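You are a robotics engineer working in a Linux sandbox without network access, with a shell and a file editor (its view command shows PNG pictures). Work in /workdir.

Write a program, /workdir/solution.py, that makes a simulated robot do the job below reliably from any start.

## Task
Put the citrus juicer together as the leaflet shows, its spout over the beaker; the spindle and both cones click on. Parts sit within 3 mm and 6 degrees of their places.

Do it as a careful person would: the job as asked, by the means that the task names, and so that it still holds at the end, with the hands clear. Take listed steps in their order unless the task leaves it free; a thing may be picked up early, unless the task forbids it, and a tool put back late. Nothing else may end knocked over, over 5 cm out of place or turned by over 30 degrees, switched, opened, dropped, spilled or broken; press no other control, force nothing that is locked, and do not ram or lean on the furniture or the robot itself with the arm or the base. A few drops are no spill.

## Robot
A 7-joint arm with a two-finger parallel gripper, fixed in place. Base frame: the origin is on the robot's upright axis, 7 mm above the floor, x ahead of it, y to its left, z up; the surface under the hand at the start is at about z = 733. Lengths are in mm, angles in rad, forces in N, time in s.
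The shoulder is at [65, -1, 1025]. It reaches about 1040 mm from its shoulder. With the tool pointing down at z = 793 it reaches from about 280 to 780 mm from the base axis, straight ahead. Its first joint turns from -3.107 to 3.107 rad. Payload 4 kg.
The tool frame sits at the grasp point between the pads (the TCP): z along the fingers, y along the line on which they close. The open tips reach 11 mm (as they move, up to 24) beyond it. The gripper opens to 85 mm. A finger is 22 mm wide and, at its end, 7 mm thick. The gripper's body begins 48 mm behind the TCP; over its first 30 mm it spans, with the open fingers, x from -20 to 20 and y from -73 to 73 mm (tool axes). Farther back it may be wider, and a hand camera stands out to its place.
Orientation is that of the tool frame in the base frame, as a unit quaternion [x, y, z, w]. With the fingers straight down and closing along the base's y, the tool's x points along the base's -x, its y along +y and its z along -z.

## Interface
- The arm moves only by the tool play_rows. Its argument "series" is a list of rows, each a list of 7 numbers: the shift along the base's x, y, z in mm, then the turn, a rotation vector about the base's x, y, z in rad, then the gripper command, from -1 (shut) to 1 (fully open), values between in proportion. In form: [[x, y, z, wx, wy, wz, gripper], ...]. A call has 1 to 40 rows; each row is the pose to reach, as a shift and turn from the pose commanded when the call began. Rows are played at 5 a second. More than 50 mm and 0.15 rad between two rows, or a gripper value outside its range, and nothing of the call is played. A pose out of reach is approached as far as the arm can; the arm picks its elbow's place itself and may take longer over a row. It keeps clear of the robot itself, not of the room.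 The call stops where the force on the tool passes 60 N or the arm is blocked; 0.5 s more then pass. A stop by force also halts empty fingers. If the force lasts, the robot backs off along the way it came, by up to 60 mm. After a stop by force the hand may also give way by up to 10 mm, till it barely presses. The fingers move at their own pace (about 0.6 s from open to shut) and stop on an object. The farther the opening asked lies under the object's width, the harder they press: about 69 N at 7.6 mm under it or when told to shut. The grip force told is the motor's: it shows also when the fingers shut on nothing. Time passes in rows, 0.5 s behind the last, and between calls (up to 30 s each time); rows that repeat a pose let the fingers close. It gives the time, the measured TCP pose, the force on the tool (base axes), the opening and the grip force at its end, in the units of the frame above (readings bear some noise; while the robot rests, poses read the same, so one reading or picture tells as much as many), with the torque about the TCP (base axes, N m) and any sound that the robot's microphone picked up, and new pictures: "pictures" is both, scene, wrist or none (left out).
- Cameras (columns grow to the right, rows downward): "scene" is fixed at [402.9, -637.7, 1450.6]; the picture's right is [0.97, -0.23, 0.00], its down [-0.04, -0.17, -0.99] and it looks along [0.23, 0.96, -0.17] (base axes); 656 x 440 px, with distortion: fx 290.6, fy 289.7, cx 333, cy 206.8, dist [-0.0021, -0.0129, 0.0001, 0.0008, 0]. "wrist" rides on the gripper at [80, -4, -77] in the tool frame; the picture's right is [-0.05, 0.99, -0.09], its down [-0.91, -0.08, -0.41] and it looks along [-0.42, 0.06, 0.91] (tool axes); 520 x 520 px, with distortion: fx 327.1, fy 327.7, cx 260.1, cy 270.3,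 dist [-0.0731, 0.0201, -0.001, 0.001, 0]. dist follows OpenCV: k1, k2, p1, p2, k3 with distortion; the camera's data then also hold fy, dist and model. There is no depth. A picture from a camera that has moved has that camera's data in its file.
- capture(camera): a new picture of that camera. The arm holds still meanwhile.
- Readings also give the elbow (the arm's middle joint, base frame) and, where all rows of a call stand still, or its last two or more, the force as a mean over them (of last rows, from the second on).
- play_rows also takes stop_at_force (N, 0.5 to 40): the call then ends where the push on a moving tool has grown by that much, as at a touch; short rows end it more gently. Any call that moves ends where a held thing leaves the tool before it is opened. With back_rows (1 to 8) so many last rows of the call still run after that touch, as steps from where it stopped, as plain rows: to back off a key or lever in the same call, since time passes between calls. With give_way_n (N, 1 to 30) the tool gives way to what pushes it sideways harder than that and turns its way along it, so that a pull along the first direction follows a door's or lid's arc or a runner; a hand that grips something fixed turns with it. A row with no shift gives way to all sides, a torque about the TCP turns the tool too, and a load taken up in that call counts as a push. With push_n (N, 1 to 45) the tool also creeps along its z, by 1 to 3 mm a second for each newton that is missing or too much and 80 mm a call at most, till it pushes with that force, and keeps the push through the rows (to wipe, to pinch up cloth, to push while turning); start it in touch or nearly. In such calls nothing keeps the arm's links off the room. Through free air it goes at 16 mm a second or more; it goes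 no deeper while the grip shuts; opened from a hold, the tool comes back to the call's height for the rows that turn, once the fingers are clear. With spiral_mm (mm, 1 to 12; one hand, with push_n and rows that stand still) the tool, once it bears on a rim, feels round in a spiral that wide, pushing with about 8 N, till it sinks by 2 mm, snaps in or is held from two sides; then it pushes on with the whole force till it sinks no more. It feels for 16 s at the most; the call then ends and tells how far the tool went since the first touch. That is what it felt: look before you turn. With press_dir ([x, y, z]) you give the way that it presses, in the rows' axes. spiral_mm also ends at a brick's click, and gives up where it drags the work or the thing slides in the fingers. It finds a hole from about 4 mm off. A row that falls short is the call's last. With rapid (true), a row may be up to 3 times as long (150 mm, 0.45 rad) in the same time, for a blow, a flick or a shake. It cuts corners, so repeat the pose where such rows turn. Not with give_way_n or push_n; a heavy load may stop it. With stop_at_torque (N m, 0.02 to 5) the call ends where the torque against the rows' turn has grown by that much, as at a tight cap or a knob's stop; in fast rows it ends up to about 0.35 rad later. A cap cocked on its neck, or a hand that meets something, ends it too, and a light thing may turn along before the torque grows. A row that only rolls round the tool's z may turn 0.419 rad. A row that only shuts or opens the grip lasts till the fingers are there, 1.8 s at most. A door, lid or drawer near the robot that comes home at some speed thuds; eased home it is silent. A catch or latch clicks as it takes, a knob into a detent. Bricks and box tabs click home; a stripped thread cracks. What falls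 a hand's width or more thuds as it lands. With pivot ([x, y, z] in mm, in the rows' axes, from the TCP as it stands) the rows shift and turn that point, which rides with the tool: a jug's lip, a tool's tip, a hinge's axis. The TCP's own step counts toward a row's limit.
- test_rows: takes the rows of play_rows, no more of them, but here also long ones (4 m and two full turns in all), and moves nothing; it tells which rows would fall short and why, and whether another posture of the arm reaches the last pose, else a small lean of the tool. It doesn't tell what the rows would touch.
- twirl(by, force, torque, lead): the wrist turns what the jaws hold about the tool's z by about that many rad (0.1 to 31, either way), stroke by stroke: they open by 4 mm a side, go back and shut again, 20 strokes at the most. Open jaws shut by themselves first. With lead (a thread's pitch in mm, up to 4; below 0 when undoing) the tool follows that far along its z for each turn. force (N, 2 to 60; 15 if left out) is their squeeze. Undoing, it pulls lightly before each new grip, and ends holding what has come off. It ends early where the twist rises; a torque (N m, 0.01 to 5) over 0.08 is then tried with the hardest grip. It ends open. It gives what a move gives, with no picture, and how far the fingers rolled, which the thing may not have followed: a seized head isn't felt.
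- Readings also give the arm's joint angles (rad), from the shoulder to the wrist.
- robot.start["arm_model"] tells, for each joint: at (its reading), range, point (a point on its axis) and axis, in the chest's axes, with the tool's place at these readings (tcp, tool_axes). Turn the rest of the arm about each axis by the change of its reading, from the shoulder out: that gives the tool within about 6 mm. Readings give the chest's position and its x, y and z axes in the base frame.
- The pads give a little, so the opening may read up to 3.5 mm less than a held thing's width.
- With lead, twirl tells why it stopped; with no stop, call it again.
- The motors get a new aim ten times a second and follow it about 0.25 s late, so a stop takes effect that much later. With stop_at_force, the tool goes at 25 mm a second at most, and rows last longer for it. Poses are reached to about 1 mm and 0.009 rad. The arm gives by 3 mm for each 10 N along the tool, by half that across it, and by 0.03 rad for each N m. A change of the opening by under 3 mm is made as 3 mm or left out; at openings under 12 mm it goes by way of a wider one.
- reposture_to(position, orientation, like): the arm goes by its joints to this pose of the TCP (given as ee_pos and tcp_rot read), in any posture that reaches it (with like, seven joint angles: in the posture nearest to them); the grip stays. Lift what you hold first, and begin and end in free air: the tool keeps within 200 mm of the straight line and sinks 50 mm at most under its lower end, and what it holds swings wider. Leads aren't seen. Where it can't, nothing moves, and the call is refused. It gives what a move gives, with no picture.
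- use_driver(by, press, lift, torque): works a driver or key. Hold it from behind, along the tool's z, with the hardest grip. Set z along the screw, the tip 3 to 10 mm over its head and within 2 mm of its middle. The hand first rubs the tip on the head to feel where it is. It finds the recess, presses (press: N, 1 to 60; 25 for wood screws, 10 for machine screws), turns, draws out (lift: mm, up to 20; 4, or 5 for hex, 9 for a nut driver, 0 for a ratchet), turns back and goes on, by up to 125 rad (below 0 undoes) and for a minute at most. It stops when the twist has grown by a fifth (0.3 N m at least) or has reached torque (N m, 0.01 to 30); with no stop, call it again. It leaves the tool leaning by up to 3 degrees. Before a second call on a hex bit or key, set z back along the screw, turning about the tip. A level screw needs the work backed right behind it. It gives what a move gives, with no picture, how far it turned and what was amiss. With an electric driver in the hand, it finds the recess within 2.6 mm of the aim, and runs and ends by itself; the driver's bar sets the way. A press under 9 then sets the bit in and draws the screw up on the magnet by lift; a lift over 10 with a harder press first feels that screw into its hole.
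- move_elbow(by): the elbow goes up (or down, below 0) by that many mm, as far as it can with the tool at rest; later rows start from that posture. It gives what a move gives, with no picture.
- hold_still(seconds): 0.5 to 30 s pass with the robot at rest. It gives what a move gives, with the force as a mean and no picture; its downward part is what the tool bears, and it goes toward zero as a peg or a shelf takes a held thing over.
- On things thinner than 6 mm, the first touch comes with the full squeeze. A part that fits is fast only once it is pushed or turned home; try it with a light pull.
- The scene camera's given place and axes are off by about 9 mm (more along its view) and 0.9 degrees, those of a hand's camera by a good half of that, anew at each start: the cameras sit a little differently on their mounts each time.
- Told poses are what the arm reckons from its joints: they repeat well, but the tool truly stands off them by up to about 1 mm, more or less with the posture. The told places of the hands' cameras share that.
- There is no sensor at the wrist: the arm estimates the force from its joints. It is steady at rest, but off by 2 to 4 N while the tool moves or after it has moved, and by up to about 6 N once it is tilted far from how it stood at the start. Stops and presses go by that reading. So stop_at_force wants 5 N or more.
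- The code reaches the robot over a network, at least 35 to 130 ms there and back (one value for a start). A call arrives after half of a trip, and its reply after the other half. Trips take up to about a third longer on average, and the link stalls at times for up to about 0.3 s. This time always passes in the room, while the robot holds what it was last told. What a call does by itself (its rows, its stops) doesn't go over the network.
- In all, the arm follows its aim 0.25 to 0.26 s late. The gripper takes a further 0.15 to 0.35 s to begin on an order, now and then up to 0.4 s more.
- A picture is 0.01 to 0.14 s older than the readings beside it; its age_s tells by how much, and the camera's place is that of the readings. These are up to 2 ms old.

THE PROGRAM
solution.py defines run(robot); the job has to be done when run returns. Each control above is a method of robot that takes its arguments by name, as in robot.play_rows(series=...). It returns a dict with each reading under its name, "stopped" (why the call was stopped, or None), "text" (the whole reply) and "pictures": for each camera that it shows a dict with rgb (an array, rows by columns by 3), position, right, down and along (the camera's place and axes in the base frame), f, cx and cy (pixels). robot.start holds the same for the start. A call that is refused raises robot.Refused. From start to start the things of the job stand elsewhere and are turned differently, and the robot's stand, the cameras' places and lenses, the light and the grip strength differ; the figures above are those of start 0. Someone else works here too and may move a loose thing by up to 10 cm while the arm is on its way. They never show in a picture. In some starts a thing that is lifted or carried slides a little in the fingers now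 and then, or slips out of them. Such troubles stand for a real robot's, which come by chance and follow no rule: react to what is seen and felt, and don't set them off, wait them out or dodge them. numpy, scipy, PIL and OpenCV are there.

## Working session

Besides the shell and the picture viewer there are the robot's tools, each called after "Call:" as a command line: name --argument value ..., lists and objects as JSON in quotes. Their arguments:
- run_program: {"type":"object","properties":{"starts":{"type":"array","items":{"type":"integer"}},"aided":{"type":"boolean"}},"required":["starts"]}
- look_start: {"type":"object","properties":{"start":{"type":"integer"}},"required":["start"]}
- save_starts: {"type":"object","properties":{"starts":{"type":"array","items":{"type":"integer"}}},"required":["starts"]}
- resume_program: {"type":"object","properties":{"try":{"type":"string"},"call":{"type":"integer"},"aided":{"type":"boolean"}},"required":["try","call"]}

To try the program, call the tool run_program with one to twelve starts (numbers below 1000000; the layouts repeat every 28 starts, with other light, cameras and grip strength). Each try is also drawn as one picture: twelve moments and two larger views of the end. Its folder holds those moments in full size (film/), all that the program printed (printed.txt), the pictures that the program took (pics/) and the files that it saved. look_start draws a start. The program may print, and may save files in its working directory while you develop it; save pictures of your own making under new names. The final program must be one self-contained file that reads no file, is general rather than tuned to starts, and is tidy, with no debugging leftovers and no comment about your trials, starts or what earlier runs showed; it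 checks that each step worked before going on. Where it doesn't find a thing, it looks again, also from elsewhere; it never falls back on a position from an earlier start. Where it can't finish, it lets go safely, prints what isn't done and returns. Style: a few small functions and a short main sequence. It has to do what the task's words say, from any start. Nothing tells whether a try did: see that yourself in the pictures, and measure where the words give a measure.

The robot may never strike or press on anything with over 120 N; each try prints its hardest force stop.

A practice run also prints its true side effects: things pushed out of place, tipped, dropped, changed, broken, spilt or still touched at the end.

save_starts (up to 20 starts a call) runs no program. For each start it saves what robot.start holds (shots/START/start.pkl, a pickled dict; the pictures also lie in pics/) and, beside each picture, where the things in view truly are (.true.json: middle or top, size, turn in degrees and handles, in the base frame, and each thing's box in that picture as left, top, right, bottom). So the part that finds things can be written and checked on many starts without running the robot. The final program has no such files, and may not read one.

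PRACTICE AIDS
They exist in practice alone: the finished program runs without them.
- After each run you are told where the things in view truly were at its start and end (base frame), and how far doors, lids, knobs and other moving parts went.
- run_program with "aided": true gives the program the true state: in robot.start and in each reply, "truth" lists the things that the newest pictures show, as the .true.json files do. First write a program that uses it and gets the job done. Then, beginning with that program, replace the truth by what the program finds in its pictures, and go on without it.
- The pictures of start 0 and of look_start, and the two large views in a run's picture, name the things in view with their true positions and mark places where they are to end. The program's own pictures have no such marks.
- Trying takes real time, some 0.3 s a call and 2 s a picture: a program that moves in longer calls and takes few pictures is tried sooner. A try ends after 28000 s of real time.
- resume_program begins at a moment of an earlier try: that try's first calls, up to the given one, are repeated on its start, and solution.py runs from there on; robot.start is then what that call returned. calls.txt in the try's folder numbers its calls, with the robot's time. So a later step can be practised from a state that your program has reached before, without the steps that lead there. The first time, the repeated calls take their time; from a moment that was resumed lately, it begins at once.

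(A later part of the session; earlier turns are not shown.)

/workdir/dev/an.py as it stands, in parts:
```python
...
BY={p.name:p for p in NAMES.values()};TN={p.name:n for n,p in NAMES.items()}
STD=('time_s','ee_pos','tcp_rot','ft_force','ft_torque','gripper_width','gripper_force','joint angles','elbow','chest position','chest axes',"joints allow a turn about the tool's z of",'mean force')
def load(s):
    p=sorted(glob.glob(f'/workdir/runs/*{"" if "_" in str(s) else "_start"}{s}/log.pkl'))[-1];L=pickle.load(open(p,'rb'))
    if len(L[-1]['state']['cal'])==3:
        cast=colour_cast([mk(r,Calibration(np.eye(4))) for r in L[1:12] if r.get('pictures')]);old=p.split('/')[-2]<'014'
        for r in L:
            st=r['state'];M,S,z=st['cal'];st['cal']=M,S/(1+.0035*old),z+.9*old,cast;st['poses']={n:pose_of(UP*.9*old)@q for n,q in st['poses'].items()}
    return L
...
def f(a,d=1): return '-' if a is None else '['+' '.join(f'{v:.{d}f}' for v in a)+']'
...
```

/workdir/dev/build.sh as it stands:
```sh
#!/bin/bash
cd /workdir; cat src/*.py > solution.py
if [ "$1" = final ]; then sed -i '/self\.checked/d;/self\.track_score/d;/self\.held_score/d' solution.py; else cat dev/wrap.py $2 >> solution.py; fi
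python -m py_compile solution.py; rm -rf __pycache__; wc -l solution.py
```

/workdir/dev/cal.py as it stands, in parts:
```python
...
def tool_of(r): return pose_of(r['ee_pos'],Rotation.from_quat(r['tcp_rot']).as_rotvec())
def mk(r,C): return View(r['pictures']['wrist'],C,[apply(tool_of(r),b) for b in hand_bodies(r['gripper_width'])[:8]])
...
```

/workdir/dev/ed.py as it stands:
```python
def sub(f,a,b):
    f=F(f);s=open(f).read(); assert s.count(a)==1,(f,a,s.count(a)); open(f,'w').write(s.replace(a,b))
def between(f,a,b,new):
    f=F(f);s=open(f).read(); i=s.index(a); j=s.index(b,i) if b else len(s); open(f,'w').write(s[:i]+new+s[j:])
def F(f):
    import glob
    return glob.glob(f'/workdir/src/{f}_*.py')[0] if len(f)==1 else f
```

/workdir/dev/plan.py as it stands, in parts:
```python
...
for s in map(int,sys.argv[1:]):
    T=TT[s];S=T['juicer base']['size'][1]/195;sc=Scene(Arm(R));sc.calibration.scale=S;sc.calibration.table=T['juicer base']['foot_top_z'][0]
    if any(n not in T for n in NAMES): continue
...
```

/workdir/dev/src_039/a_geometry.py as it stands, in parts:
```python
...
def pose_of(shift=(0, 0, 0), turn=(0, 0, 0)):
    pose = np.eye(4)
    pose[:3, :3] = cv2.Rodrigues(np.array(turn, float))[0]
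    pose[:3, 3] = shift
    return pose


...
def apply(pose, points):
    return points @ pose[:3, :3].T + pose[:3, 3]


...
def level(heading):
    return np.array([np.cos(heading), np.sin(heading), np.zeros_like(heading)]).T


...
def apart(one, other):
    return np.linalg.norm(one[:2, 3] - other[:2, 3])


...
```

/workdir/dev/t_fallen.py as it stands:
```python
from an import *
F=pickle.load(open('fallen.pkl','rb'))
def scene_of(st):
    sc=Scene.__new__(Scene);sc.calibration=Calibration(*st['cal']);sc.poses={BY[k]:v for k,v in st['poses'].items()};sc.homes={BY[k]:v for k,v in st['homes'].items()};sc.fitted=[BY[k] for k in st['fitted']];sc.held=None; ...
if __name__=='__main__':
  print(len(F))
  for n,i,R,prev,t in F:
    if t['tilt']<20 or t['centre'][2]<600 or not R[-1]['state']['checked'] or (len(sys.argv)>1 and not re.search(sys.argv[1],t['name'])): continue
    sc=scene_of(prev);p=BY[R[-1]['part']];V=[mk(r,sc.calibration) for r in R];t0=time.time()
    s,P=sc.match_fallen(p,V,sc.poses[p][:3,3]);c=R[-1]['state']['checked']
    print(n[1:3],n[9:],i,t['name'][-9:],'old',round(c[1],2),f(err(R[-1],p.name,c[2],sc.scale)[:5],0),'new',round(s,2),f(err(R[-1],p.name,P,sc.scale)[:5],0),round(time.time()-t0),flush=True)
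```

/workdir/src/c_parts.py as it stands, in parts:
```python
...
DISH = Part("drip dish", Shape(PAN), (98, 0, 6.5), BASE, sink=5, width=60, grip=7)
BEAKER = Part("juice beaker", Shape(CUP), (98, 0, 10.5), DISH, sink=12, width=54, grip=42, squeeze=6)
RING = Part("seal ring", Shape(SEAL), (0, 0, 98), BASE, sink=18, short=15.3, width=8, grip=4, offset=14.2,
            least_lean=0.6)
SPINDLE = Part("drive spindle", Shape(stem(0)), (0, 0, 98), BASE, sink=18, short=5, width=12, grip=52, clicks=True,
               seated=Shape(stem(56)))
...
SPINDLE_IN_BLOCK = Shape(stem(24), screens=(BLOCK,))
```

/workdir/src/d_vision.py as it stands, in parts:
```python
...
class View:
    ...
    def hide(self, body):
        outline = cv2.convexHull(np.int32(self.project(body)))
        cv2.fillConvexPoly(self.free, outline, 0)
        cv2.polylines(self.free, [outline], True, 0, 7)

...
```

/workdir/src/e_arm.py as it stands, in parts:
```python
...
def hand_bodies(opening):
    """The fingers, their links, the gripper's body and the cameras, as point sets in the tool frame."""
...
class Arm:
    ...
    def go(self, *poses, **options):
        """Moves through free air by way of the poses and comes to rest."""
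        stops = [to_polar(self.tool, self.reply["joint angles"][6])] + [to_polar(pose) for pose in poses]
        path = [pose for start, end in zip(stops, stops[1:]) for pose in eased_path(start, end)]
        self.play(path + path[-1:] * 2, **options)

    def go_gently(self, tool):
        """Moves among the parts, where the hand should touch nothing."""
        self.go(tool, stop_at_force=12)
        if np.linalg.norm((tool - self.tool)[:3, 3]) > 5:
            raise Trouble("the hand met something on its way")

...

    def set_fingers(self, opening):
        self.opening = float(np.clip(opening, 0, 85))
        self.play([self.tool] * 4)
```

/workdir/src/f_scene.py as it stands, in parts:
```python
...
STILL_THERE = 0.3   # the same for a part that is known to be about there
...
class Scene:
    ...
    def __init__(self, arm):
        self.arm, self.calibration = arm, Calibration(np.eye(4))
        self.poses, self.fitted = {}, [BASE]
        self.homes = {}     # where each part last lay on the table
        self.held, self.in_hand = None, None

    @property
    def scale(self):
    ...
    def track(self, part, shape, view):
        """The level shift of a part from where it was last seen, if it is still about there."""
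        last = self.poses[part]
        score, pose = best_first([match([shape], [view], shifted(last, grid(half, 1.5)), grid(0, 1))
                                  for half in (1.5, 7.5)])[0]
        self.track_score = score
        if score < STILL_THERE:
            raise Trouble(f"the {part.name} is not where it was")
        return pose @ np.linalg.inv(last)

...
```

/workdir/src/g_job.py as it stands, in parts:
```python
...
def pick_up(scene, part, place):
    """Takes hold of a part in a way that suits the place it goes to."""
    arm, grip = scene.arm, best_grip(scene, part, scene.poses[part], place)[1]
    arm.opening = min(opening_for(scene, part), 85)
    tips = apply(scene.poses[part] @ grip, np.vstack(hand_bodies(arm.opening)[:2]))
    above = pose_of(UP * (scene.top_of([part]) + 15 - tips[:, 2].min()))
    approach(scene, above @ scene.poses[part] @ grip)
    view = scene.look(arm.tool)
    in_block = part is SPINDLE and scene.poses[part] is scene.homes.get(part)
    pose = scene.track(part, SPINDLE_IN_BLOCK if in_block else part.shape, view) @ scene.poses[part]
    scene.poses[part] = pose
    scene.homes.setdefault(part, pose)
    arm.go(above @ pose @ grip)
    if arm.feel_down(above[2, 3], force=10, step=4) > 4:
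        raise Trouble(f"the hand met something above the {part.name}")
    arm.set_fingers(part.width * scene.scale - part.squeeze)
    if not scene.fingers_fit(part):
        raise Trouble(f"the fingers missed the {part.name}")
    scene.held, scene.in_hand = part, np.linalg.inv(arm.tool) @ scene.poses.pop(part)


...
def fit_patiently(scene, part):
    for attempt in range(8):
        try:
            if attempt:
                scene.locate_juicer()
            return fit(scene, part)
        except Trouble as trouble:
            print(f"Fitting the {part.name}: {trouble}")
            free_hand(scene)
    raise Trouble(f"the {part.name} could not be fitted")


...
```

View /workdir/dev/m.png

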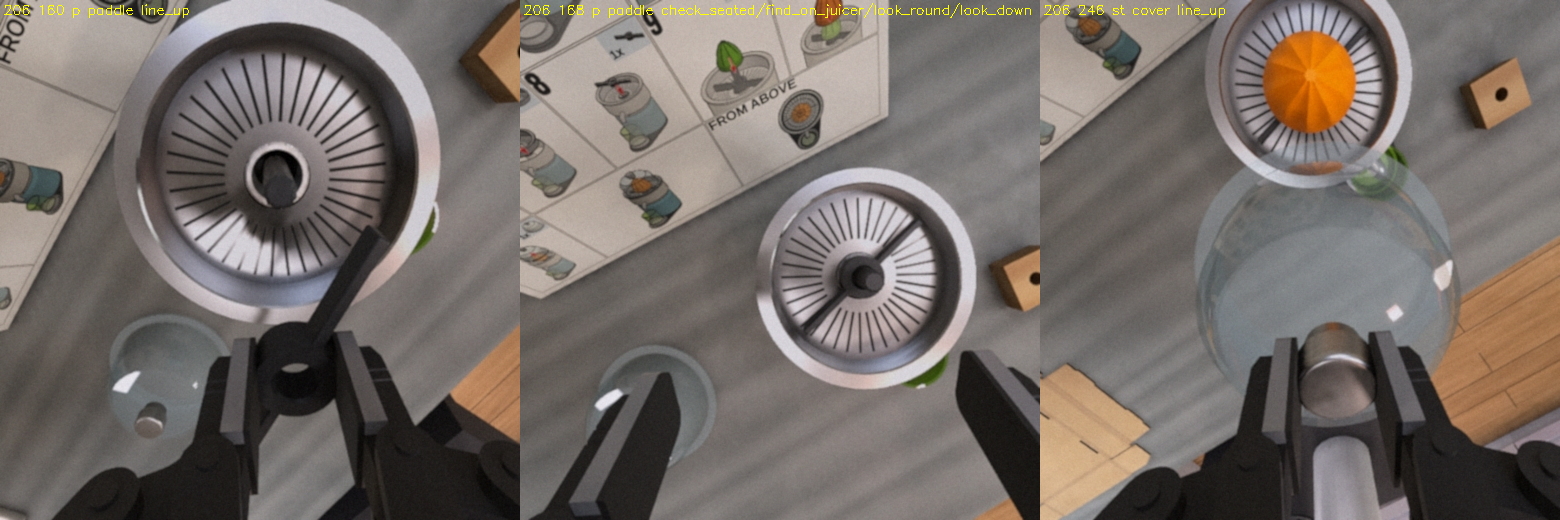

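```bash
cd /workdir/dev; cat > t_e.py <<'EOF'
from t_fallen import *
from collections import defaultdict
rng=np.random.default_rng(int(sys.argv[2]));R=defaultdict(list);T=defaultdict(list)
for s in sys.argv[1].split(','):
    L=load(s)
    for i,r in enumerate(L):
        st=r['state']
        if not st.get('track_score'): continue
        sc=scene_of(st);v=mk(r,sc.calibration);p=BY[r['part']]
        if st['held']:
            v.hide(apply(tool_of(r)@st['in_hand'],p.shape.hull*sc.scale));lm=p.guide if p.guide is DISH else sc.anchor;sh=lm.shape;key='J '+lm.name
        else:
            lm=p;sh=SPINDLE_IN_BLOCK if p is SPINDLE else p.shape;key='P '+p.name
        if lm not in sc.poses: continue
        P=sc.poses[lm]
        for d in (rng.uniform(14,30),rng.uniform(30,100)):
            sc.poses[lm]=pose_of(d*level(rng.uniform(0,7)))@P
            try: M=sc.track(lm,sh,v);e=apart(M@sc.poses[lm],P)
            except Trouble: e=99
            if e>3: R[key].append(round(float(sc.track_score),2))
for k,v in R.items(): print(k,len(v),sorted(v)[-6:])
EOF
(OMP_NUM_THREADS=1 python t_e.py 206,209,210,213 0 > p1.txt &  OMP_NUM_THREADS=1 python t_e.py 214,215,216,217 1 > p2.txt; wait); paste p1.txt p2.txt
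```

```text
P drip dish 7 [0.0, 0.0, 0.0, 0.0, 0.0, 0.21]	P drip dish 8 [0.0, 0.06, 0.12, 0.18, 0.23, 0.23]
J juicer base 35 [0.23, 0.26, 0.27, 0.27, 0.28, 0.34]	J juicer base 38 [0.29, 0.3, 0.31, 0.32, 0.32, 0.35]
P juice beaker 8 [0.0, 0.0, 0.0, 0.0, 0.0, 0.0]	P juice beaker 7 [0.0, 0.0, 0.0, 0.0, 0.0, 0.18]
J drip dish 8 [0.0, 0.0, 0.0, 0.41, 0.44, 0.45]	J drip dish 7 [0.03, 0.04, 0.07, 0.19, 0.3, 0.45]
P seal ring 8 [0.0, 0.0, 0.0, 0.0, 0.0, 0.0]	P seal ring 11 [0.0, 0.0, 0.0, 0.0, 0.0, 0.0]
P drive spindle 7 [0.0, 0.0, 0.0, 0.0, 0.0, 0.0]	P drive spindle 8 [0.0, 0.0, 0.0, 0.0, 0.0, 0.0]
P juice bowl 8 [0.0, 0.0, 0.06, 0.07, 0.15, 0.18]	P juice bowl 8 [0.0, 0.0, 0.07, 0.09, 0.16, 0.28]
P pulp strainer 8 [0.0, 0.0, 0.0, 0.12, 0.2, 0.26]	P pulp strainer 10 [0.0, 0.0, 0.0, 0.08, 0.13, 0.16]
J juice bowl 6 [0.0, 0.0, 0.0, 0.1, 0.12, 0.17]	J juice bowl 7 [0.0, 0.0, 0.04, 0.13, 0.25, 0.25]
P pulp paddle 10 [0.0, 0.0, 0.12, 0.16, 0.17, 0.24]	P pulp paddle 8 [0.0, 0.0, 0.0, 0.0, 0.0, 0.12]
J pulp strainer 38 [0.16, 0.18, 0.19, 0.2, 0.23, 0.24]	J pulp strainer 30 [0.16, 0.19, 0.21, 0.22, 0.25, 0.26]
P lime cone 8 [0.0, 0.0, 0.0, 0.0, 0.0, 0.14]	P lime cone 7 [0.0, 0.0, 0.0, 0.0, 0.0, 0.16]
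P orange cone 8 [0.0, 0.0, 0.0, 0.0, 0.14, 0.2]	P orange cone 8 [0.0, 0.0, 0.0, 0.0, 0.15, 0.18]
P dust cover 13 [0.06, 0.11, 0.14, 0.15, 0.16, 0.16]	P dust cover 8 [0.0, 0.0, 0.0, 0.04, 0.24, 0.25]
```

```bash
cd /workdir/dev; cat > t_e.py <<'EOF'
from an import *
O=[]
for p in sorted(glob.glob('/workdir/runs/0[34]*/log.pkl')):
    n=p.split('/')[-2]
    try: L=load(n)
    except Exception as e: continue
    for i,r in enumerate(L):
        if r['where'][1:3]==['set_fingers','pick_up'] and 'ring' in r['part']:
            q=L[i-1];T=tool_of(q);t=[t for k in (3,4) for t in L[i-k].get('truth') or [] if t['name']=='seal ring'][0];S=q['state']['cal'][1]
            low=apply(T,np.vstack(hand_bodies(5.3)[:2]))[:,2].min()-t['foot_top_z'][0]
            c=apply(np.linalg.inv(T),np.array(t['centre']))
            O.append((round(r['ee_pos'][2]-q['ee_pos'][2],1),n[1:3]+'_'+n[9:],f'low{low:.1f} lean{np.arccos(-T[2,2]):.2f} S{S:.2f} y{abs(c[1])/S:.1f} x{c[0]:.1f}',f(np.subtract(r['ft_force'],q['ft_force']),0),r['gripper_width'],r['gripper_force']))
O.sort(reverse=True)
for o in O[:14]+O[-5:]: print(*o)
print(len(O))
EOF
python t_e.py; python an.py 215 '^(62|76) ' 2 420
```

```text
2.6 40_215 low3.3 lean0.61 S0.97 y14.6 x-8.2 [0 0 -1] 5.3 41.0
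1.8 33_194 low3.3 lean0.60 S0.98 y14.0 x-7.4 [-3 0 1] 5.2 58.8
1.8 30_182 low2.8 lean0.60 S1.07 y13.2 x-8.0 [1 -1 3] 5.6 25.9
1.2 32_193 low2.9 lean0.60 S0.98 y13.9 x-7.2 [-0 -1 3] 5.6 65.1
1.1 38_200 low4.4 lean0.60 S1.01 y13.7 x-7.9 [-1 -2 1] 5.4 92.4
0.8 31_185 low3.1 lean0.60 S1.03 y13.2 x-6.5 [0 -1 -1] 5.5 40.9
0.8 30_177 low4.7 lean0.60 S0.99 y15.7 x-8.1 [-0 1 2] 5.6 69.2
0.7 38_202 low4.6 lean0.59 S1.05 y13.9 x-8.6 [0 -0 2] 6.0 85.3
0.5 40_216 low4.1 lean0.60 S0.94 y15.0 x-7.9 [2 -0 2] 5.2 44.7
0.5 40_210 low3.7 lean0.60 S1.07 y15.9 x-7.2 [1 1 2] 6.5 57.6
0.5 39_203 low3.3 lean0.59 S0.98 y15.2 x-7.2 [0 0 0] 6.5 88.4
0.5 32_196 low2.0 lean0.60 S0.99 y13.7 x-7.0 [-1 -1 1] 5.8 44.4
0.5 31_188 low4.0 lean0.60 S0.94 y14.7 x-8.3 [0 -1 1] 5.2 72.5
0.4 40_215 low3.6 lean0.60 S0.97 y13.4 x-8.6 [0 -1 1] 5.3 41.3
-0.1 39_208 low3.8 lean0.60 S1.02 y14.9 x-8.0 [0 0 0] 6.7 73.6
-0.1 38_211 low5.2 lean0.60 S1.08 y14.9 x-7.9 [-0 0 -0] 6.4 73.4
-0.1 38_178 low5.5 lean0.60 S1.01 y14.1 x-8.5 [-0 0 0] 5.6 63.8
-0.1 33_178 low4.7 lean0.60 S1.01 y14.2 x-7.6 [-0 0 0] 6.4 63.8
-0.1 30_172 low3.7 lean0.60 S1.01 y14.3 x-7.5 [-0 0 -0] 5.2 33.6
55
```

```bash
cd /workdir/dev; cat > t_e.py <<'EOF'
from ed import *
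sub('f','''        self.held, self.in_hand = None, None
''','''        self.held, self.in_hand = None, None
        self.fresh_looks = 0    # how often the juicer and the part in turn have been looked for again
''')
sub('f','''        if score < STILL_THERE:
            raise''','''        if score < STILL_THERE - 0.03 * self.fresh_looks:     # a match that stays weak lacks contrast
            raise''')
sub('g','''        try:
            if attempt:
''','''        scene.fresh_looks = attempt
        try:
            if attempt:
''')
sub('g','    arm.go(above @ pose @ grip)','    arm.go_gently(above @ pose @ grip)')
sub('c','width=8, grip=4, offset','width=8, grip=4.4, offset')
EOF
python t_e.py; ./build.sh dev; python an.py 206 '^(5[5-9]|6[0-4]) ' | cut -c1-200
```

```text
1339 solution.py
# 206
55 e beaker check_seated/find_on_juicer/look_round/look_down/look [438.3 -226.3 911.5] [0 1 -1] w84.7/0 err [-0.6 -0.4 0.5 0.2 0.0 0.0]
56 e beaker check_seated/find_on_juicer/look_round/look_down/look [353.7 -212.7 908.6] [0 -0 0] w84.7/0 err [-0.6 -0.4 0.5 0.2 0.0 0.0]
57 e beaker check_seated/find_on_juicer/look_round/look_down/look [393.1 -289.0 908.5] [-0 0 -0] w84.7/0 chk 0.71/0.71 [1.2 -0.5 0.1] [-0.3 0.1 -0.3 0.1 0.0 0.0]
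58 eal ring locate/find_nearby/look_round/look_down/look [336.2 -138.3 961.6] [0 -0 0] w84.7/0 err [-0.2 -0.6 -0.2 0.0 0.0 0.0]
59 eal ring locate/find_nearby/look_round/look_down/look [204.2 -108.9 969.4] [2 1 0] w84.7/0 err [-0.3 -0.5 -0.2 0.0 0.0 0.0]
60 eal ring locate/find_nearby/look_round/look_down/look [270.9 -224.5 960.7] [1 0 1] w84.7/0 err [-0.3 -0.2 -0.2 0.0 0.0 0.0]
61 eal ring pick_up/approach [334.7 -189.0 909.0] [-1 1 1] w22.4/0
62 eal ring pick_up/approach/go_gently [333.5 -187.8 780.4] [-1 1 2] w22.4/0
63 eal ring pick_up/look [333.6 -187.8 780.5] [-1 1 2] w22.4/0 err [5.1 58.1 -0.2 0.0 0.0 0.0]
64 eal ring free_hand/let_go/withdraw [333.7 -187.3 904.5] [-1 2 0] w22.4/0
```

```bash
cd /workdir/dev; ./build.sh final; cd ..; awk 'length>120' solution.py | wc -l; grep -n 'truth\|pickle\|open(\|checked\|held_score\|track_score' solution.py; ls runs/040_start206 | head; python - <<'EOF'
import ast,re
s=open('/workdir/solution.py').read();t=ast.parse(s)
names=[n.name for n in ast.walk(t) if isinstance(n,(ast.FunctionDef,ast.ClassDef))]+[x.id for n in t.body if isinstance(n,ast.Assign) for x in ast.walk(n.targets[0]) if isinstance(x,ast.Name)]
print('unused',[n for n in names if len(re.findall(r'\b'+n+r'\b',s))<2])
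print(sorted([(n.end_lineno-n.lineno+1,n.name) for n in ast.walk(t) if isinstance(n,ast.FunctionDef)])[-6:])
exec(s)
EOF
```

```text
1307 solution.py
0
calls.txt
film
film.png
log.pkl
pics
printed.txt
solution.py
unused ['run']
[(19, '__init__'), (19, 'best_grip'), (19, 'fit'), (19, 'pick_up'), (22, 'see_held'), (34, 'calibrate')]
```

Call:
run_program --starts '[218,219,220,221,222,223,224,225]'

```text
start 218: the program ran to its end; ended at 921 s after 233 calls; force stops 0; side effects: none; picture: runs/041_start218/film.png
truly, at the start (base frame, mm): juicer base middle [615.0, 318.0, 802.0], turned -92.0 degrees; drip dish middle [447.0, 211.0, 754.0], turned -80.0 degrees; juice beaker middle [444.0, 371.0, 778.0], turned 117.0 degrees; seal ring middle [740.0, 137.0, 751.0], turned -147.0 degrees; spouted juice bowl middle [739.0, -7.0, 774.0], turned 34.0 degrees; pulp strainer middle [525.0, 590.0, 759.0], turned 25.0 degrees; pulp paddle middle [479.0, 104.0, 753.0], turned 135.0 degrees; dust cover middle [732.0, 520.0, 787.0], turned 29.0 degrees; drive spindle middle [580.0, 55.0, 789.0], turned -132.0 degrees; small lime cone middle [779.0, 288.0, 767.0], turned -31.0 degrees; large orange cone middle [594.0, 186.0, 773.0], turned -1.0 degrees; spindle block middle [580.0, 55.0, 760.0], turned -93.0 degrees
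truly, at the end (base frame, mm): juicer base middle [616.0, 318.0, 802.0], turned -92.0 degrees; drip dish middle [559.0, 320.0, 761.0], turned -31.0 degrees; juice beaker middle [559.0, 321.0, 788.0], turned 86.0 degrees; spouted juice bowl middle [637.0, 318.0, 867.0], turned -92.0 degrees; pulp strainer middle [652.0, 318.0, 886.0], turned 46.0 degrees; pulp paddle middle [651.0, 318.0, 886.0], turned -91.0 degrees; dust cover middle [652.0, 317.0, 933.0], turned 18.0 degrees; large orange cone middle [651.0, 317.0, 920.0], turned 28.0 degrees; spindle block middle [580.0, 55.0, 760.0], turned -93.0 degrees; juicer leaflet middle [959.0, 308.0, 879.0], turned -92.0 degrees
truly, parts that move: pizza box inner wall turns from 90 (shut) to 0 (open) degrees: 0 at the start, 0 to 0 on the way, 0 at the end; pizza box wall top turns from 90 (shut) to 0 (open) degrees: -0 at the start, -0 to -0 on the way, -0 at the end; pizza box left front ear turns from 90 (shut) to 0 (open) degrees: -0 at the start, -0 to -0 on the way, -0 at the end; pizza box front wall turns from 90 (shut) to 0 (open) degrees: -0 at the start, -0 to -0 on the way, -0 at the end; pizza box right front ear turns from 90 (shut) to 0 (open) degrees: -0 at the start, -0 to -0 on the way, -0 at the end
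The juicer is put together.

start 219: the program ran to its end; ended at 926 s after 227 calls; force stops 0; side effects: none; picture: runs/041_start219/film.png
truly, at the start (base frame, mm): juicer base middle [261.0, 511.0, 797.0], turned 6.0 degrees; drip dish middle [252.0, 662.0, 747.0], turned -114.0 degrees; juice beaker middle [346.0, 691.0, 772.0], turned -94.0 degrees; seal ring middle [297.0, 374.0, 744.0], turned -153.0 degrees; spouted juice bowl middle [68.0, 576.0, 768.0], turned -16.0 degrees; pulp strainer middle [83.0, 382.0, 752.0], turned 85.0 degrees; pulp paddle middle [440.0, 461.0, 746.0], turned -100.0 degrees; dust cover middle [581.0, 610.0, 782.0], turned 135.0 degrees; drive spindle middle [363.0, 364.0, 784.0], turned 92.0 degrees; small lime cone middle [435.0, 628.0, 760.0], turned -115.0 degrees; large orange cone middle [588.0, 470.0, 767.0], turned -111.0 degrees; spindle block middle [363.0, 364.0, 753.0], turned 23.0 degrees
truly, at the end (base frame, mm): juicer base middle [261.0, 511.0, 797.0], turned 6.0 degrees; drip dish middle [267.0, 451.0, 754.0], turned 11.0 degrees; juice beaker middle [267.0, 452.0, 783.0], turned -88.0 degrees; spouted juice bowl middle [258.0, 534.0, 866.0], turned 6.0 degrees; pulp strainer middle [257.0, 549.0, 886.0], turned 72.0 degrees; pulp paddle middle [257.0, 549.0, 886.0], turned 6.0 degrees; dust cover middle [257.0, 549.0, 934.0], turned 150.0 degrees; large orange cone middle [258.0, 549.0, 921.0], turned -86.0 degrees; spindle block middle [363.0, 364.0, 753.0], turned 23.0 degrees; juicer leaflet middle [234.0, 854.0, 872.0], turned 10.0 degrees
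truly, parts that move: pizza box inner wall turns from 90 (shut) to 0 (open) degrees: 0 at the start, 0 to 0 on the way, 0 at the end; pizza box right front ear turns from 90 (shut) to 0 (open) degrees: -0 at the start, -0 to -0 on the way, -0 at the end; pizza box wall top turns from 90 (shut) to 0 (open) degrees: -0 at the start, -0 to -0 on the way, -0 at the end; pizza box front wall turns from 90 (shut) to 0 (open) degrees: -0 at the start, -0 to -0 on the way, -0 at the end; pizza box left front ear turns from 90 (shut) to 0 (open) degrees: -0 at the start, -0 to -0 on the way, -0 at the end
Fitting the seal ring: the seal ring is not where it was
The juicer is put together.

start 220: the program ran to its end; ended at 883 s after 239 calls; force stops 0; side effects: none; picture: runs/041_start220/film.png
truly, at the start (base frame, mm): juicer base middle [433.0, 493.0, 789.0], turned -34.0 degrees; drip dish middle [657.0, 474.0, 741.0], turned -115.0 degrees; juice beaker middle [431.0, 260.0, 765.0], turned 3.0 degrees; seal ring middle [272.0, 426.0, 738.0], turned 90.0 degrees; spouted juice bowl middle [687.0, 246.0, 761.0], turned -56.0 degrees; pulp strainer middle [271.0, 667.0, 746.0], turned 162.0 degrees; pulp paddle middle [519.0, 105.0, 740.0], turned -14.0 degrees; dust cover middle [422.0, 749.0, 775.0], turned 125.0 degrees; drive spindle middle [544.0, 284.0, 777.0], turned -14.0 degrees; small lime cone middle [327.0, 307.0, 754.0], turned -53.0 degrees; large orange cone middle [630.0, 383.0, 760.0], turned -36.0 degrees; spindle block middle [544.0, 284.0, 747.0], turned -84.0 degrees
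truly, at the end (base frame, mm): juicer base middle [433.0, 493.0, 789.0], turned -34.0 degrees; drip dish middle [401.0, 444.0, 748.0], turned -92.0 degrees; juice beaker middle [402.0, 445.0, 776.0], turned 25.0 degrees; spouted juice bowl middle [445.0, 511.0, 856.0], turned -32.0 degrees; pulp strainer middle [453.0, 523.0, 875.0], turned 158.0 degrees; pulp paddle middle [454.0, 523.0, 875.0], turned -33.0 degrees; dust cover middle [452.0, 524.0, 923.0], turned 122.0 degrees; large orange cone middle [453.0, 523.0, 910.0], turned -9.0 degrees; spindle block middle [544.0, 284.0, 747.0], turned -84.0 degrees; juicer leaflet middle [765.0, 577.0, 866.0], turned -61.0 degrees
truly, parts that move: pizza box left front ear turns from 90 (shut) to 0 (open) degrees: -0 at the start, -0 to -0 on the way, -0 at the end; pizza box inner wall turns from 90 (shut) to 0 (open) degrees: 0 at the start, 0 to 0 on the way, 0 at the end; pizza box wall top turns from 90 (shut) to 0 (open) degrees: -0 at the start, -0 to -0 on the way, -0 at the end; pizza box front wall turns from 90 (shut) to 0 (open) degrees: -0 at the start, -0 to -0 on the way, -0 at the end; pizza box right front ear turns from 90 (shut) to 0 (open) degrees: -0 at the start, -0 to -0 on the way, -0 at the end
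The juicer is put together.

start 221: the program ran to its end; ended at 972 s after 267 calls; force stops 0; side effects: none; picture: runs/041_start221/film.png
truly, at the start (base frame, mm): juicer base middle [120.0, 595.0, 797.0], turned 13.0 degrees; drip dish middle [301.0, 408.0, 748.0], turned -10.0 degrees; juice beaker middle [404.0, 437.0, 772.0], turned -138.0 degrees; seal ring middle [154.0, 385.0, 745.0], turned 173.0 degrees; spouted juice bowl middle [532.0, 505.0, 768.0], turned 4.0 degrees; pulp strainer middle [3.0, 392.0, 753.0], turned -108.0 degrees; pulp paddle middle [378.0, 548.0, 747.0], turned -71.0 degrees; dust cover middle [-123.0, 573.0, 782.0], turned 117.0 degrees; drive spindle middle [345.0, 732.0, 784.0], turned -109.0 degrees; small lime cone middle [280.0, 565.0, 761.0], turned -63.0 degrees; large orange cone middle [241.0, 458.0, 768.0], turned 110.0 degrees
truly, at the end (base frame, mm): juicer base middle [120.0, 595.0, 797.0], turned 13.0 degrees; drip dish middle [133.0, 538.0, 755.0], turned -16.0 degrees; juice beaker middle [134.0, 539.0, 783.0], turned -96.0 degrees; spouted juice bowl middle [115.0, 616.0, 864.0], turned 14.0 degrees; pulp strainer middle [112.0, 630.0, 884.0], turned -110.0 degrees; pulp paddle middle [111.0, 631.0, 884.0], turned 12.0 degrees; dust cover middle [112.0, 631.0, 931.0], turned 39.0 degrees; large orange cone middle [112.0, 630.0, 919.0], turned 123.0 degrees; juicer leaflet middle [51.0, 847.0, 873.0], turned 8.0 degrees; spindle block middle [345.0, 732.0, 754.0], turned 4.0 degrees
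truly, parts that move: pizza box inner wall turns from 90 (shut) to 0 (open) degrees: 0 at the start, 0 to 0 on the way, 0 at the end; pizza box wall top turns from 90 (shut) to 0 (open) degrees: -0 at the start, -0 to -0 on the way, -0 at the end; pizza box left front ear turns from 90 (shut) to 0 (open) degrees: -0 at the start, -0 to -0 on the way, -0 at the end; pizza box front wall turns from 90 (shut) to 0 (open) degrees: -0 at the start, -0 to -0 on the way, -0 at the end; pizza box right front ear turns from 90 (shut) to 0 (open) degrees: -0 at the start, -0 to -0 on the way, -0 at the end
The juicer is put together.

start 222: the program ran to its end; ended at 964 s after 264 calls; force stops 0; side effects: none; picture: runs/041_start222/film.png
truly, at the start (base frame, mm): juicer base middle [662.0, 20.0, 806.0], turned -143.0 degrees; drip dish middle [834.0, 82.0, 757.0], turned 164.0 degrees; juice beaker middle [718.0, -190.0, 781.0], turned 42.0 degrees; seal ring middle [645.0, -180.0, 754.0], turned 143.0 degrees; spouted juice bowl middle [622.0, -341.0, 777.0], turned -39.0 degrees; pulp strainer middle [664.0, 313.0, 761.0], turned -141.0 degrees; pulp paddle middle [533.0, 125.0, 756.0], turned -178.0 degrees; dust cover middle [869.0, 205.0, 791.0], turned 27.0 degrees; drive spindle middle [446.0, -81.0, 793.0], turned 108.0 degrees; small lime cone middle [421.0, -180.0, 769.0], turned -132.0 degrees; large orange cone middle [571.0, -122.0, 776.0], turned -69.0 degrees; hanging eye nut middle [471.0, -442.0, 769.0], turned 98.0 degrees; feeding flower middle [309.0, -335.0, 764.0], turned 105.0 degrees; feeding flower middle [321.0, -381.0, 764.0], turned 105.0 degrees; feeding flower middle [333.0, -427.0, 764.0], turned 105.0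 degrees; flower block middle [327.0, -404.0, 755.0], turned -75.0 degrees
truly, at the end (base frame, mm): juicer base middle [661.0, 20.0, 806.0], turned -143.0 degrees; drip dish middle [625.0, 68.0, 763.0], turned 102.0 degrees; juice beaker middle [625.0, 68.0, 792.0], turned 20.0 degrees; spouted juice bowl middle [675.0, 3.0, 873.0], turned -143.0 degrees; pulp strainer middle [683.0, -8.0, 893.0], turned -167.0 degrees; pulp paddle middle [684.0, -9.0, 893.0], turned -144.0 degrees; dust cover middle [683.0, -9.0, 941.0], turned 13.0 degrees; large orange cone middle [684.0, -10.0, 928.0], turned -62.0 degrees; juicer leaflet middle [948.0, -138.0, 881.0], turned -115.0 degrees; spindle block middle [446.0, -81.0, 762.0], turned -118.0 degrees
truly, parts that move: pizza box inner wall turns from 90 (shut) to 0 (open) degrees: 0 at the start, 0 to 0 on the way, 0 at the end; pizza box wall top turns from 90 (shut) to 0 (open) degrees: -0 at the start, -0 to -0 on the way, -0 at the end; pizza box right front ear turns from 90 (shut) to 0 (open) degrees: -0 at the start, -0 to -0 on the way, -0 at the end; pizza box left front ear turns from 90 (shut) to 0 (open) degrees: -0 at the start, -0 to -0 on the way, -0 at the end; pizza box front wall turns from 90 (shut) to 0 (open) degrees: -0 at the start, -0 to -0 on the way, -0 at the end
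The juicer is put together.

start 223: the program ran to its end; ended at 922 s after 239 calls; force stops 0; side effects: none; picture: runs/041_start223/film.png
truly, at the start (base frame, mm): juicer base middle [533.0, 392.0, 792.0], turned -167.0 degrees; drip dish middle [335.0, 452.0, 740.0], turned -101.0 degrees; juice beaker middle [605.0, 259.0, 766.0], turned 68.0 degrees; seal ring middle [352.0, 321.0, 737.0], turned -67.0 degrees; spouted juice bowl middle [747.0, 86.0, 762.0], turned 99.0 degrees; pulp strainer middle [276.0, 574.0, 745.0], turned -82.0 degrees; pulp paddle middle [573.0, 152.0, 739.0], turned -6.0 degrees; dust cover middle [417.0, 689.0, 776.0], turned -92.0 degrees; drive spindle middle [419.0, 241.0, 778.0], turned -168.0 degrees; small lime cone middle [390.0, 104.0, 753.0], turned -178.0 degrees; large orange cone middle [455.0, -16.0, 761.0], turned -134.0 degrees; spindle block middle [419.0, 241.0, 746.0], turned -36.0 degrees; hanging eye nut middle [599.0, -113.0, 754.0], turned 123.0 degrees
truly, at the end (base frame, mm): juicer base middle [533.0, 392.0, 792.0], turned -167.0 degrees; drip dish middle [520.0, 452.0, 747.0], turned 93.0 degrees; juice beaker middle [520.0, 453.0, 777.0], turned -169.0 degrees; spouted juice bowl middle [538.0, 369.0, 863.0], turned -167.0 degrees; pulp strainer middle [541.0, 354.0, 884.0], turned -110.0 degrees; pulp paddle middle [541.0, 354.0, 884.0], turned 13.0 degrees; dust cover middle [541.0, 354.0, 935.0], turned -119.0 degrees; large orange cone middle [542.0, 354.0, 921.0], turned -102.0 degrees; spindle block middle [419.0, 241.0, 746.0], turned -36.0 degrees; juicer leaflet middle [765.0, 473.0, 864.0], turned -76.0 degrees
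truly, parts that move: pizza box inner wall turns from 90 (shut) to 0 (open) degrees: 0 at the start, 0 to 0 on the way, 0 at the end; pizza box wall top turns from 90 (shut) to 0 (open) degrees: -0 at the start, -0 to -0 on the way, -0 at the end; pizza box front wall turns from 90 (shut) to 0 (open) degrees: -0 at the start, -0 to -0 on the way, -0 at the end; pizza box right front ear turns from 90 (shut) to 0 (open) degrees: -0 at the start, -0 to -0 on the way, -0 at the end; pizza box left front ear turns from 90 (shut) to 0 (open) degrees: -0 at the start, -0 to -0 on the way, -0 at the end
The juicer is put together.

start 224: the program ran to its end; ended at 1079 s after 274 calls; force stops 0; side effects: none; picture: runs/041_start224/film.png
truly, at the start (base frame, mm): juicer base middle [486.0, 474.0, 791.0], turned -3.0 degrees; drip dish middle [364.0, 303.0, 741.0], turned 161.0 degrees; juice beaker middle [568.0, 398.0, 766.0], turned -168.0 degrees; seal ring middle [323.0, 575.0, 738.0], turned -17.0 degrees; spouted juice bowl middle [143.0, 562.0, 762.0], turned -69.0 degrees; pulp strainer middle [162.0, 360.0, 746.0], turned -96.0 degrees; pulp paddle middle [446.0, 280.0, 740.0], turned 31.0 degrees; dust cover middle [645.0, 570.0, 776.0], turned 13.0 degrees; drive spindle middle [649.0, 263.0, 778.0], turned 118.0 degrees; small lime cone middle [277.0, 419.0, 754.0], turned -80.0 degrees; large orange cone middle [776.0, 265.0, 761.0], turned 69.0 degrees; pizza box inner wall middle [-53.0, 423.0, 734.0], turned to 0.0 degrees (shut 90.0, open 0.0); pizza box wall top middle [-80.0, 425.0, 734.0], turned to -0.0 degrees (shut 90.0, open 0.0); pizza box front wall middle [-108.0, 428.0, 734.0], turned to -0.0 degrees (shut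 90.0, open 0.0); pizza box left front ear middle [-115.0, 317.0, 734.0], turned to -0.0 degrees (shut 90.0, open 0.0); pizza box right front ear middle [-97.0, 538.0, 734.0], turned to -0.0 degrees (shut 90.0, open 0.0)
truly, at the end (base frame, mm): juicer base middle [486.0, 474.0, 791.0], turned -3.0 degrees; drip dish middle [484.0, 414.0, 748.0], turned 88.0 degrees; juice beaker middle [484.0, 414.0, 777.0], turned -171.0 degrees; spouted juice bowl middle [488.0, 497.0, 859.0], turned -3.0 degrees; pulp strainer middle [489.0, 512.0, 879.0], turned -163.0 degrees; pulp paddle middle [488.0, 512.0, 879.0], turned -3.0 degrees; dust cover middle [488.0, 511.0, 928.0], turned -13.0 degrees; large orange cone middle [488.0, 511.0, 915.0], turned 94.0 degrees; juicer leaflet middle [503.0, 766.0, 866.0], turned -5.0 degrees; spindle block middle [649.0, 263.0, 747.0], turned -20.0 degrees
truly, parts that move: pizza box inner wall turns from 90 (shut) to 0 (open) degrees: 0 at the start, 0 to 0 on the way, 0 at the end; pizza box wall top turns from 90 (shut) to 0 (open) degrees: -0 at the start, -0 to -0 on the way, -0 at the end; pizza box front wall turns from 90 (shut) to 0 (open) degrees: -0 at the start, -0 to -0 on the way, -0 at the end; pizza box left front ear turns from 90 (shut) to 0 (open) degrees: -0 at the start, -0 to -0 on the way, -0 at the end; pizza box right front ear turns from 90 (shut) to 0 (open) degrees: -0 at the start, -0 to -0 on the way, -0 at the end; pizza box left side turns from 90 (shut) to 0 (open) degrees: 0 at the start, 0 to 0 on the way, 0 at the end
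Fitting the pulp strainer: stopped in row 5: the held thing left the tool; the commanded pose is now the measured one
Fitting the pulp strainer: stopped in row 8: the held thing left the tool; the commanded pose is now the measured one
The juicer is put together.

start 225: the program ran to its end; ended at 1001 s after 280 calls; force stops 0; side effects: none; picture: runs/041_start225/film.png
truly, at the start (base frame, mm): juicer base middle [462.0, 567.0, 792.0], turned 94.0 degrees; drip dish middle [600.0, 311.0, 739.0], turned 38.0 degrees; juice beaker middle [457.0, 243.0, 765.0], turned 97.0 degrees; seal ring middle [409.0, 339.0, 735.0], turned 127.0 degrees; spouted juice bowl middle [221.0, 582.0, 761.0], turned 83.0 degrees; pulp strainer middle [215.0, 409.0, 744.0], turned -34.0 degrees; pulp paddle middle [702.0, 244.0, 738.0], turned -21.0 degrees; dust cover middle [772.0, 519.0, 776.0], turned -122.0 degrees; drive spindle middle [488.0, 328.0, 778.0], turned 160.0 degrees; small lime cone middle [768.0, 313.0, 753.0], turned 132.0 degrees; large orange cone middle [607.0, 423.0, 760.0], turned -116.0 degrees; pizza box inner wall middle [-76.0, 507.0, 732.0], turned to 0.0 degrees (shut 90.0, open 0.0); pizza box wall top middle [-102.0, 513.0, 732.0], turned to -0.0 degrees (shut 90.0, open 0.0); pizza box front wall middle [-129.0, 520.0, 732.0], turned to -0.0 degrees (shut 90.0, open 0.0); pizza box left front ear middle [-154.0, 413.0, 732.0], turned to -0.0 degrees (shut 90.0, open 0.0); pizza box right front ear middle [-100.0, 627.0, 732.0], turned to -0.0 degrees (shut 90.0, open 0.0)
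truly, at the end (base frame, mm): juicer base middle [462.0, 567.0, 792.0], turned 94.0 degrees; drip dish middle [527.0, 572.0, 746.0], turned 63.0 degrees; juice beaker middle [527.0, 572.0, 777.0], turned 41.0 degrees; spouted juice bowl middle [437.0, 564.0, 866.0], turned 94.0 degrees; pulp strainer middle [422.0, 563.0, 888.0], turned -59.0 degrees; pulp paddle middle [422.0, 565.0, 888.0], turned 94.0 degrees; dust cover middle [423.0, 563.0, 940.0], turned -108.0 degrees; large orange cone middle [422.0, 564.0, 926.0], turned -102.0 degrees; juicer leaflet middle [555.0, 759.0, 863.0], turned -16.0 degrees; spindle block middle [488.0, 328.0, 745.0], turned -36.0 degrees
truly, parts that move: pizza box inner wall turns from 90 (shut) to 0 (open) degrees: 0 at the start, 0 to 0 on the way, 0 at the end; pizza box wall top turns from 90 (shut) to 0 (open) degrees: -0 at the start, -0 to -0 on the way, -0 at the end; pizza box front wall turns from 90 (shut) to 0 (open) degrees: -0 at the start, -0 to -0 on the way, -0 at the end; pizza box left front ear turns from 90 (shut) to 0 (open) degrees: -0 at the start, -0 to -0 on the way, -0 at the end; pizza box right front ear turns from 90 (shut) to 0 (open) degrees: -0 at the start, -0 to -0 on the way, -0 at the end
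Fitting the seal ring: the seal ring is not where it was
The juicer is put together.
```

```bash
cd /workdir/dev; cat > ends.txt <<'EOF'
218 751 616 318 802 -92 559 320 761 559 321 788 637 318 867 -92 652 318 886 651 318 886 -91 652 317 933 651 317 920
219 744 261 511 797 6 267 451 754 267 452 783 258 534 866 6 257 549 886 257 549 886 6 257 549 934 258 549 921
220 738 433 493 789 -34 401 444 748 402 445 776 445 511 856 -32 453 523 875 454 523 875 -33 452 524 923 453 523 910
221 745 120 595 797 13 133 538 755 134 539 783 115 616 864 14 112 630 884 111 631 884 12 112 631 931 112 630 919
222 754 661 20 806 -143 625 68 763 625 68 792 675 3 873 -143 683 -8 893 684 -9 893 -144 683 -9 941 684 -10 928
223 737 533 392 792 -167 520 452 747 520 453 777 538 369 863 -167 541 354 884 541 354 884 13 541 354 935 542 354 921
224 738 486 474 791 -3 484 414 748 484 414 777 488 497 859 -3 489 512 879 488 512 879 -3 488 511 928 488 511 915
225 735 462 567 792 94 527 572 746 527 572 777 437 564 866 94 422 563 888 422 565 888 94 423 563 940 422 564 926
EOF
cat > ends.py <<'EOF'
import numpy as np,sys
u=lambda d:np.array([np.cos(np.radians(d-90)),np.sin(np.radians(d-90)),0]);Z=np.array([0,0,1])
for l in open('ends.txt').read().splitlines()[int(sys.argv[1]):]:
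    v=np.array(l.split(),float);n,ring0=v[:2];b,yaw=v[2:5],v[5]
    P=dict(dish=(v[6:9],98,14.5),beaker=(v[9:12],98,43.5),bowl=(v[12:15],0,127),strainer=(v[16:19],0,146),paddle=(v[19:22],0,147),cover=(v[23:26],0,196),orange=(v[26:29],0,183))
    S=(v[28]-ring0)/178;o=b-37.5*S*u(yaw)-58*S*Z;out=[]
    for k,(p,x,z) in P.items():
        d=p-(15*S*u(v[15]) if k=='bowl' else 0)-o-S*(x*u(yaw)+z*Z);out.append(f'{k} {np.linalg.norm(d):.1f}')
    print(int(n),f'S {S:.3f}/{(b[2]-ring0)/53:.2f}',*out,'| yaw bowl',(v[15]-yaw+180)%360-180,'paddle',(v[22]-yaw+90)%180-90)
EOF
python ends.py 0; grep -c -i 'snap\|click' ../runs/041_*/calls.txt; head -5 ../runs/041_start224/calls.txt | cut -c1-200
```

```text
218 S 0.949/0.96 dish 0.5 beaker 1.1 bowl 1.0 strainer 1.4 paddle 1.5 cover 0.5 orange 0.9 | yaw bowl 0.0 paddle 1.0
219 S 0.994/1.00 dish 0.4 beaker 1.0 bowl 1.1 strainer 1.8 paddle 1.0 cover 0.9 orange 1.3 | yaw bowl 0.0 paddle 0.0
220 S 0.966/0.96 dish 1.4 beaker 2.0 bowl 0.7 strainer 1.0 paddle 0.7 cover 1.7 orange 0.3 | yaw bowl 2.0 paddle 1.0
221 S 0.978/0.98 dish 0.9 beaker 1.8 bowl 0.7 strainer 1.2 paddle 0.8 cover 1.0 orange 0.8 | yaw bowl 1.0 paddle -1.0
222 S 0.978/0.98 dish 1.0 beaker 0.9 bowl 1.1 strainer 1.6 paddle 1.0 cover 0.3 orange 1.2 | yaw bowl 0.0 paddle -1.0
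223 S 1.034/1.04 dish 1.4 beaker 1.1 bowl 0.5 strainer 1.3 paddle 0.8 cover 0.8 orange 0.4 | yaw bowl 0.0 paddle 0.0
224 S 0.994/1.00 dish 1.2 beaker 1.2 bowl 1.2 strainer 1.4 paddle 0.9 cover 0.3 orange 0.4 | yaw bowl 0.0 paddle 0.0
225 S 1.073/1.08 dish 0.9 beaker 0.8 bowl 1.6 strainer 2.0 paddle 1.0 cover 1.7 orange 0.3 | yaw bowl 0.0 paddle 0.0
../runs/041_start218/calls.txt:0
../runs/041_start219/calls.txt:0
../runs/041_start220/calls.txt:0
../runs/041_start221/calls.txt:0
../runs/041_start222/calls.txt:0
../runs/041_start223/calls.txt:0
../runs/041_start224/calls.txt:0
../runs/041_start225/calls.txt:0
1 5.2 s reposture_to
2 8.0 s play_rows
3 12.0 s play_rows
4 16.0 s play_rows
5 20.0 s play_rows
```

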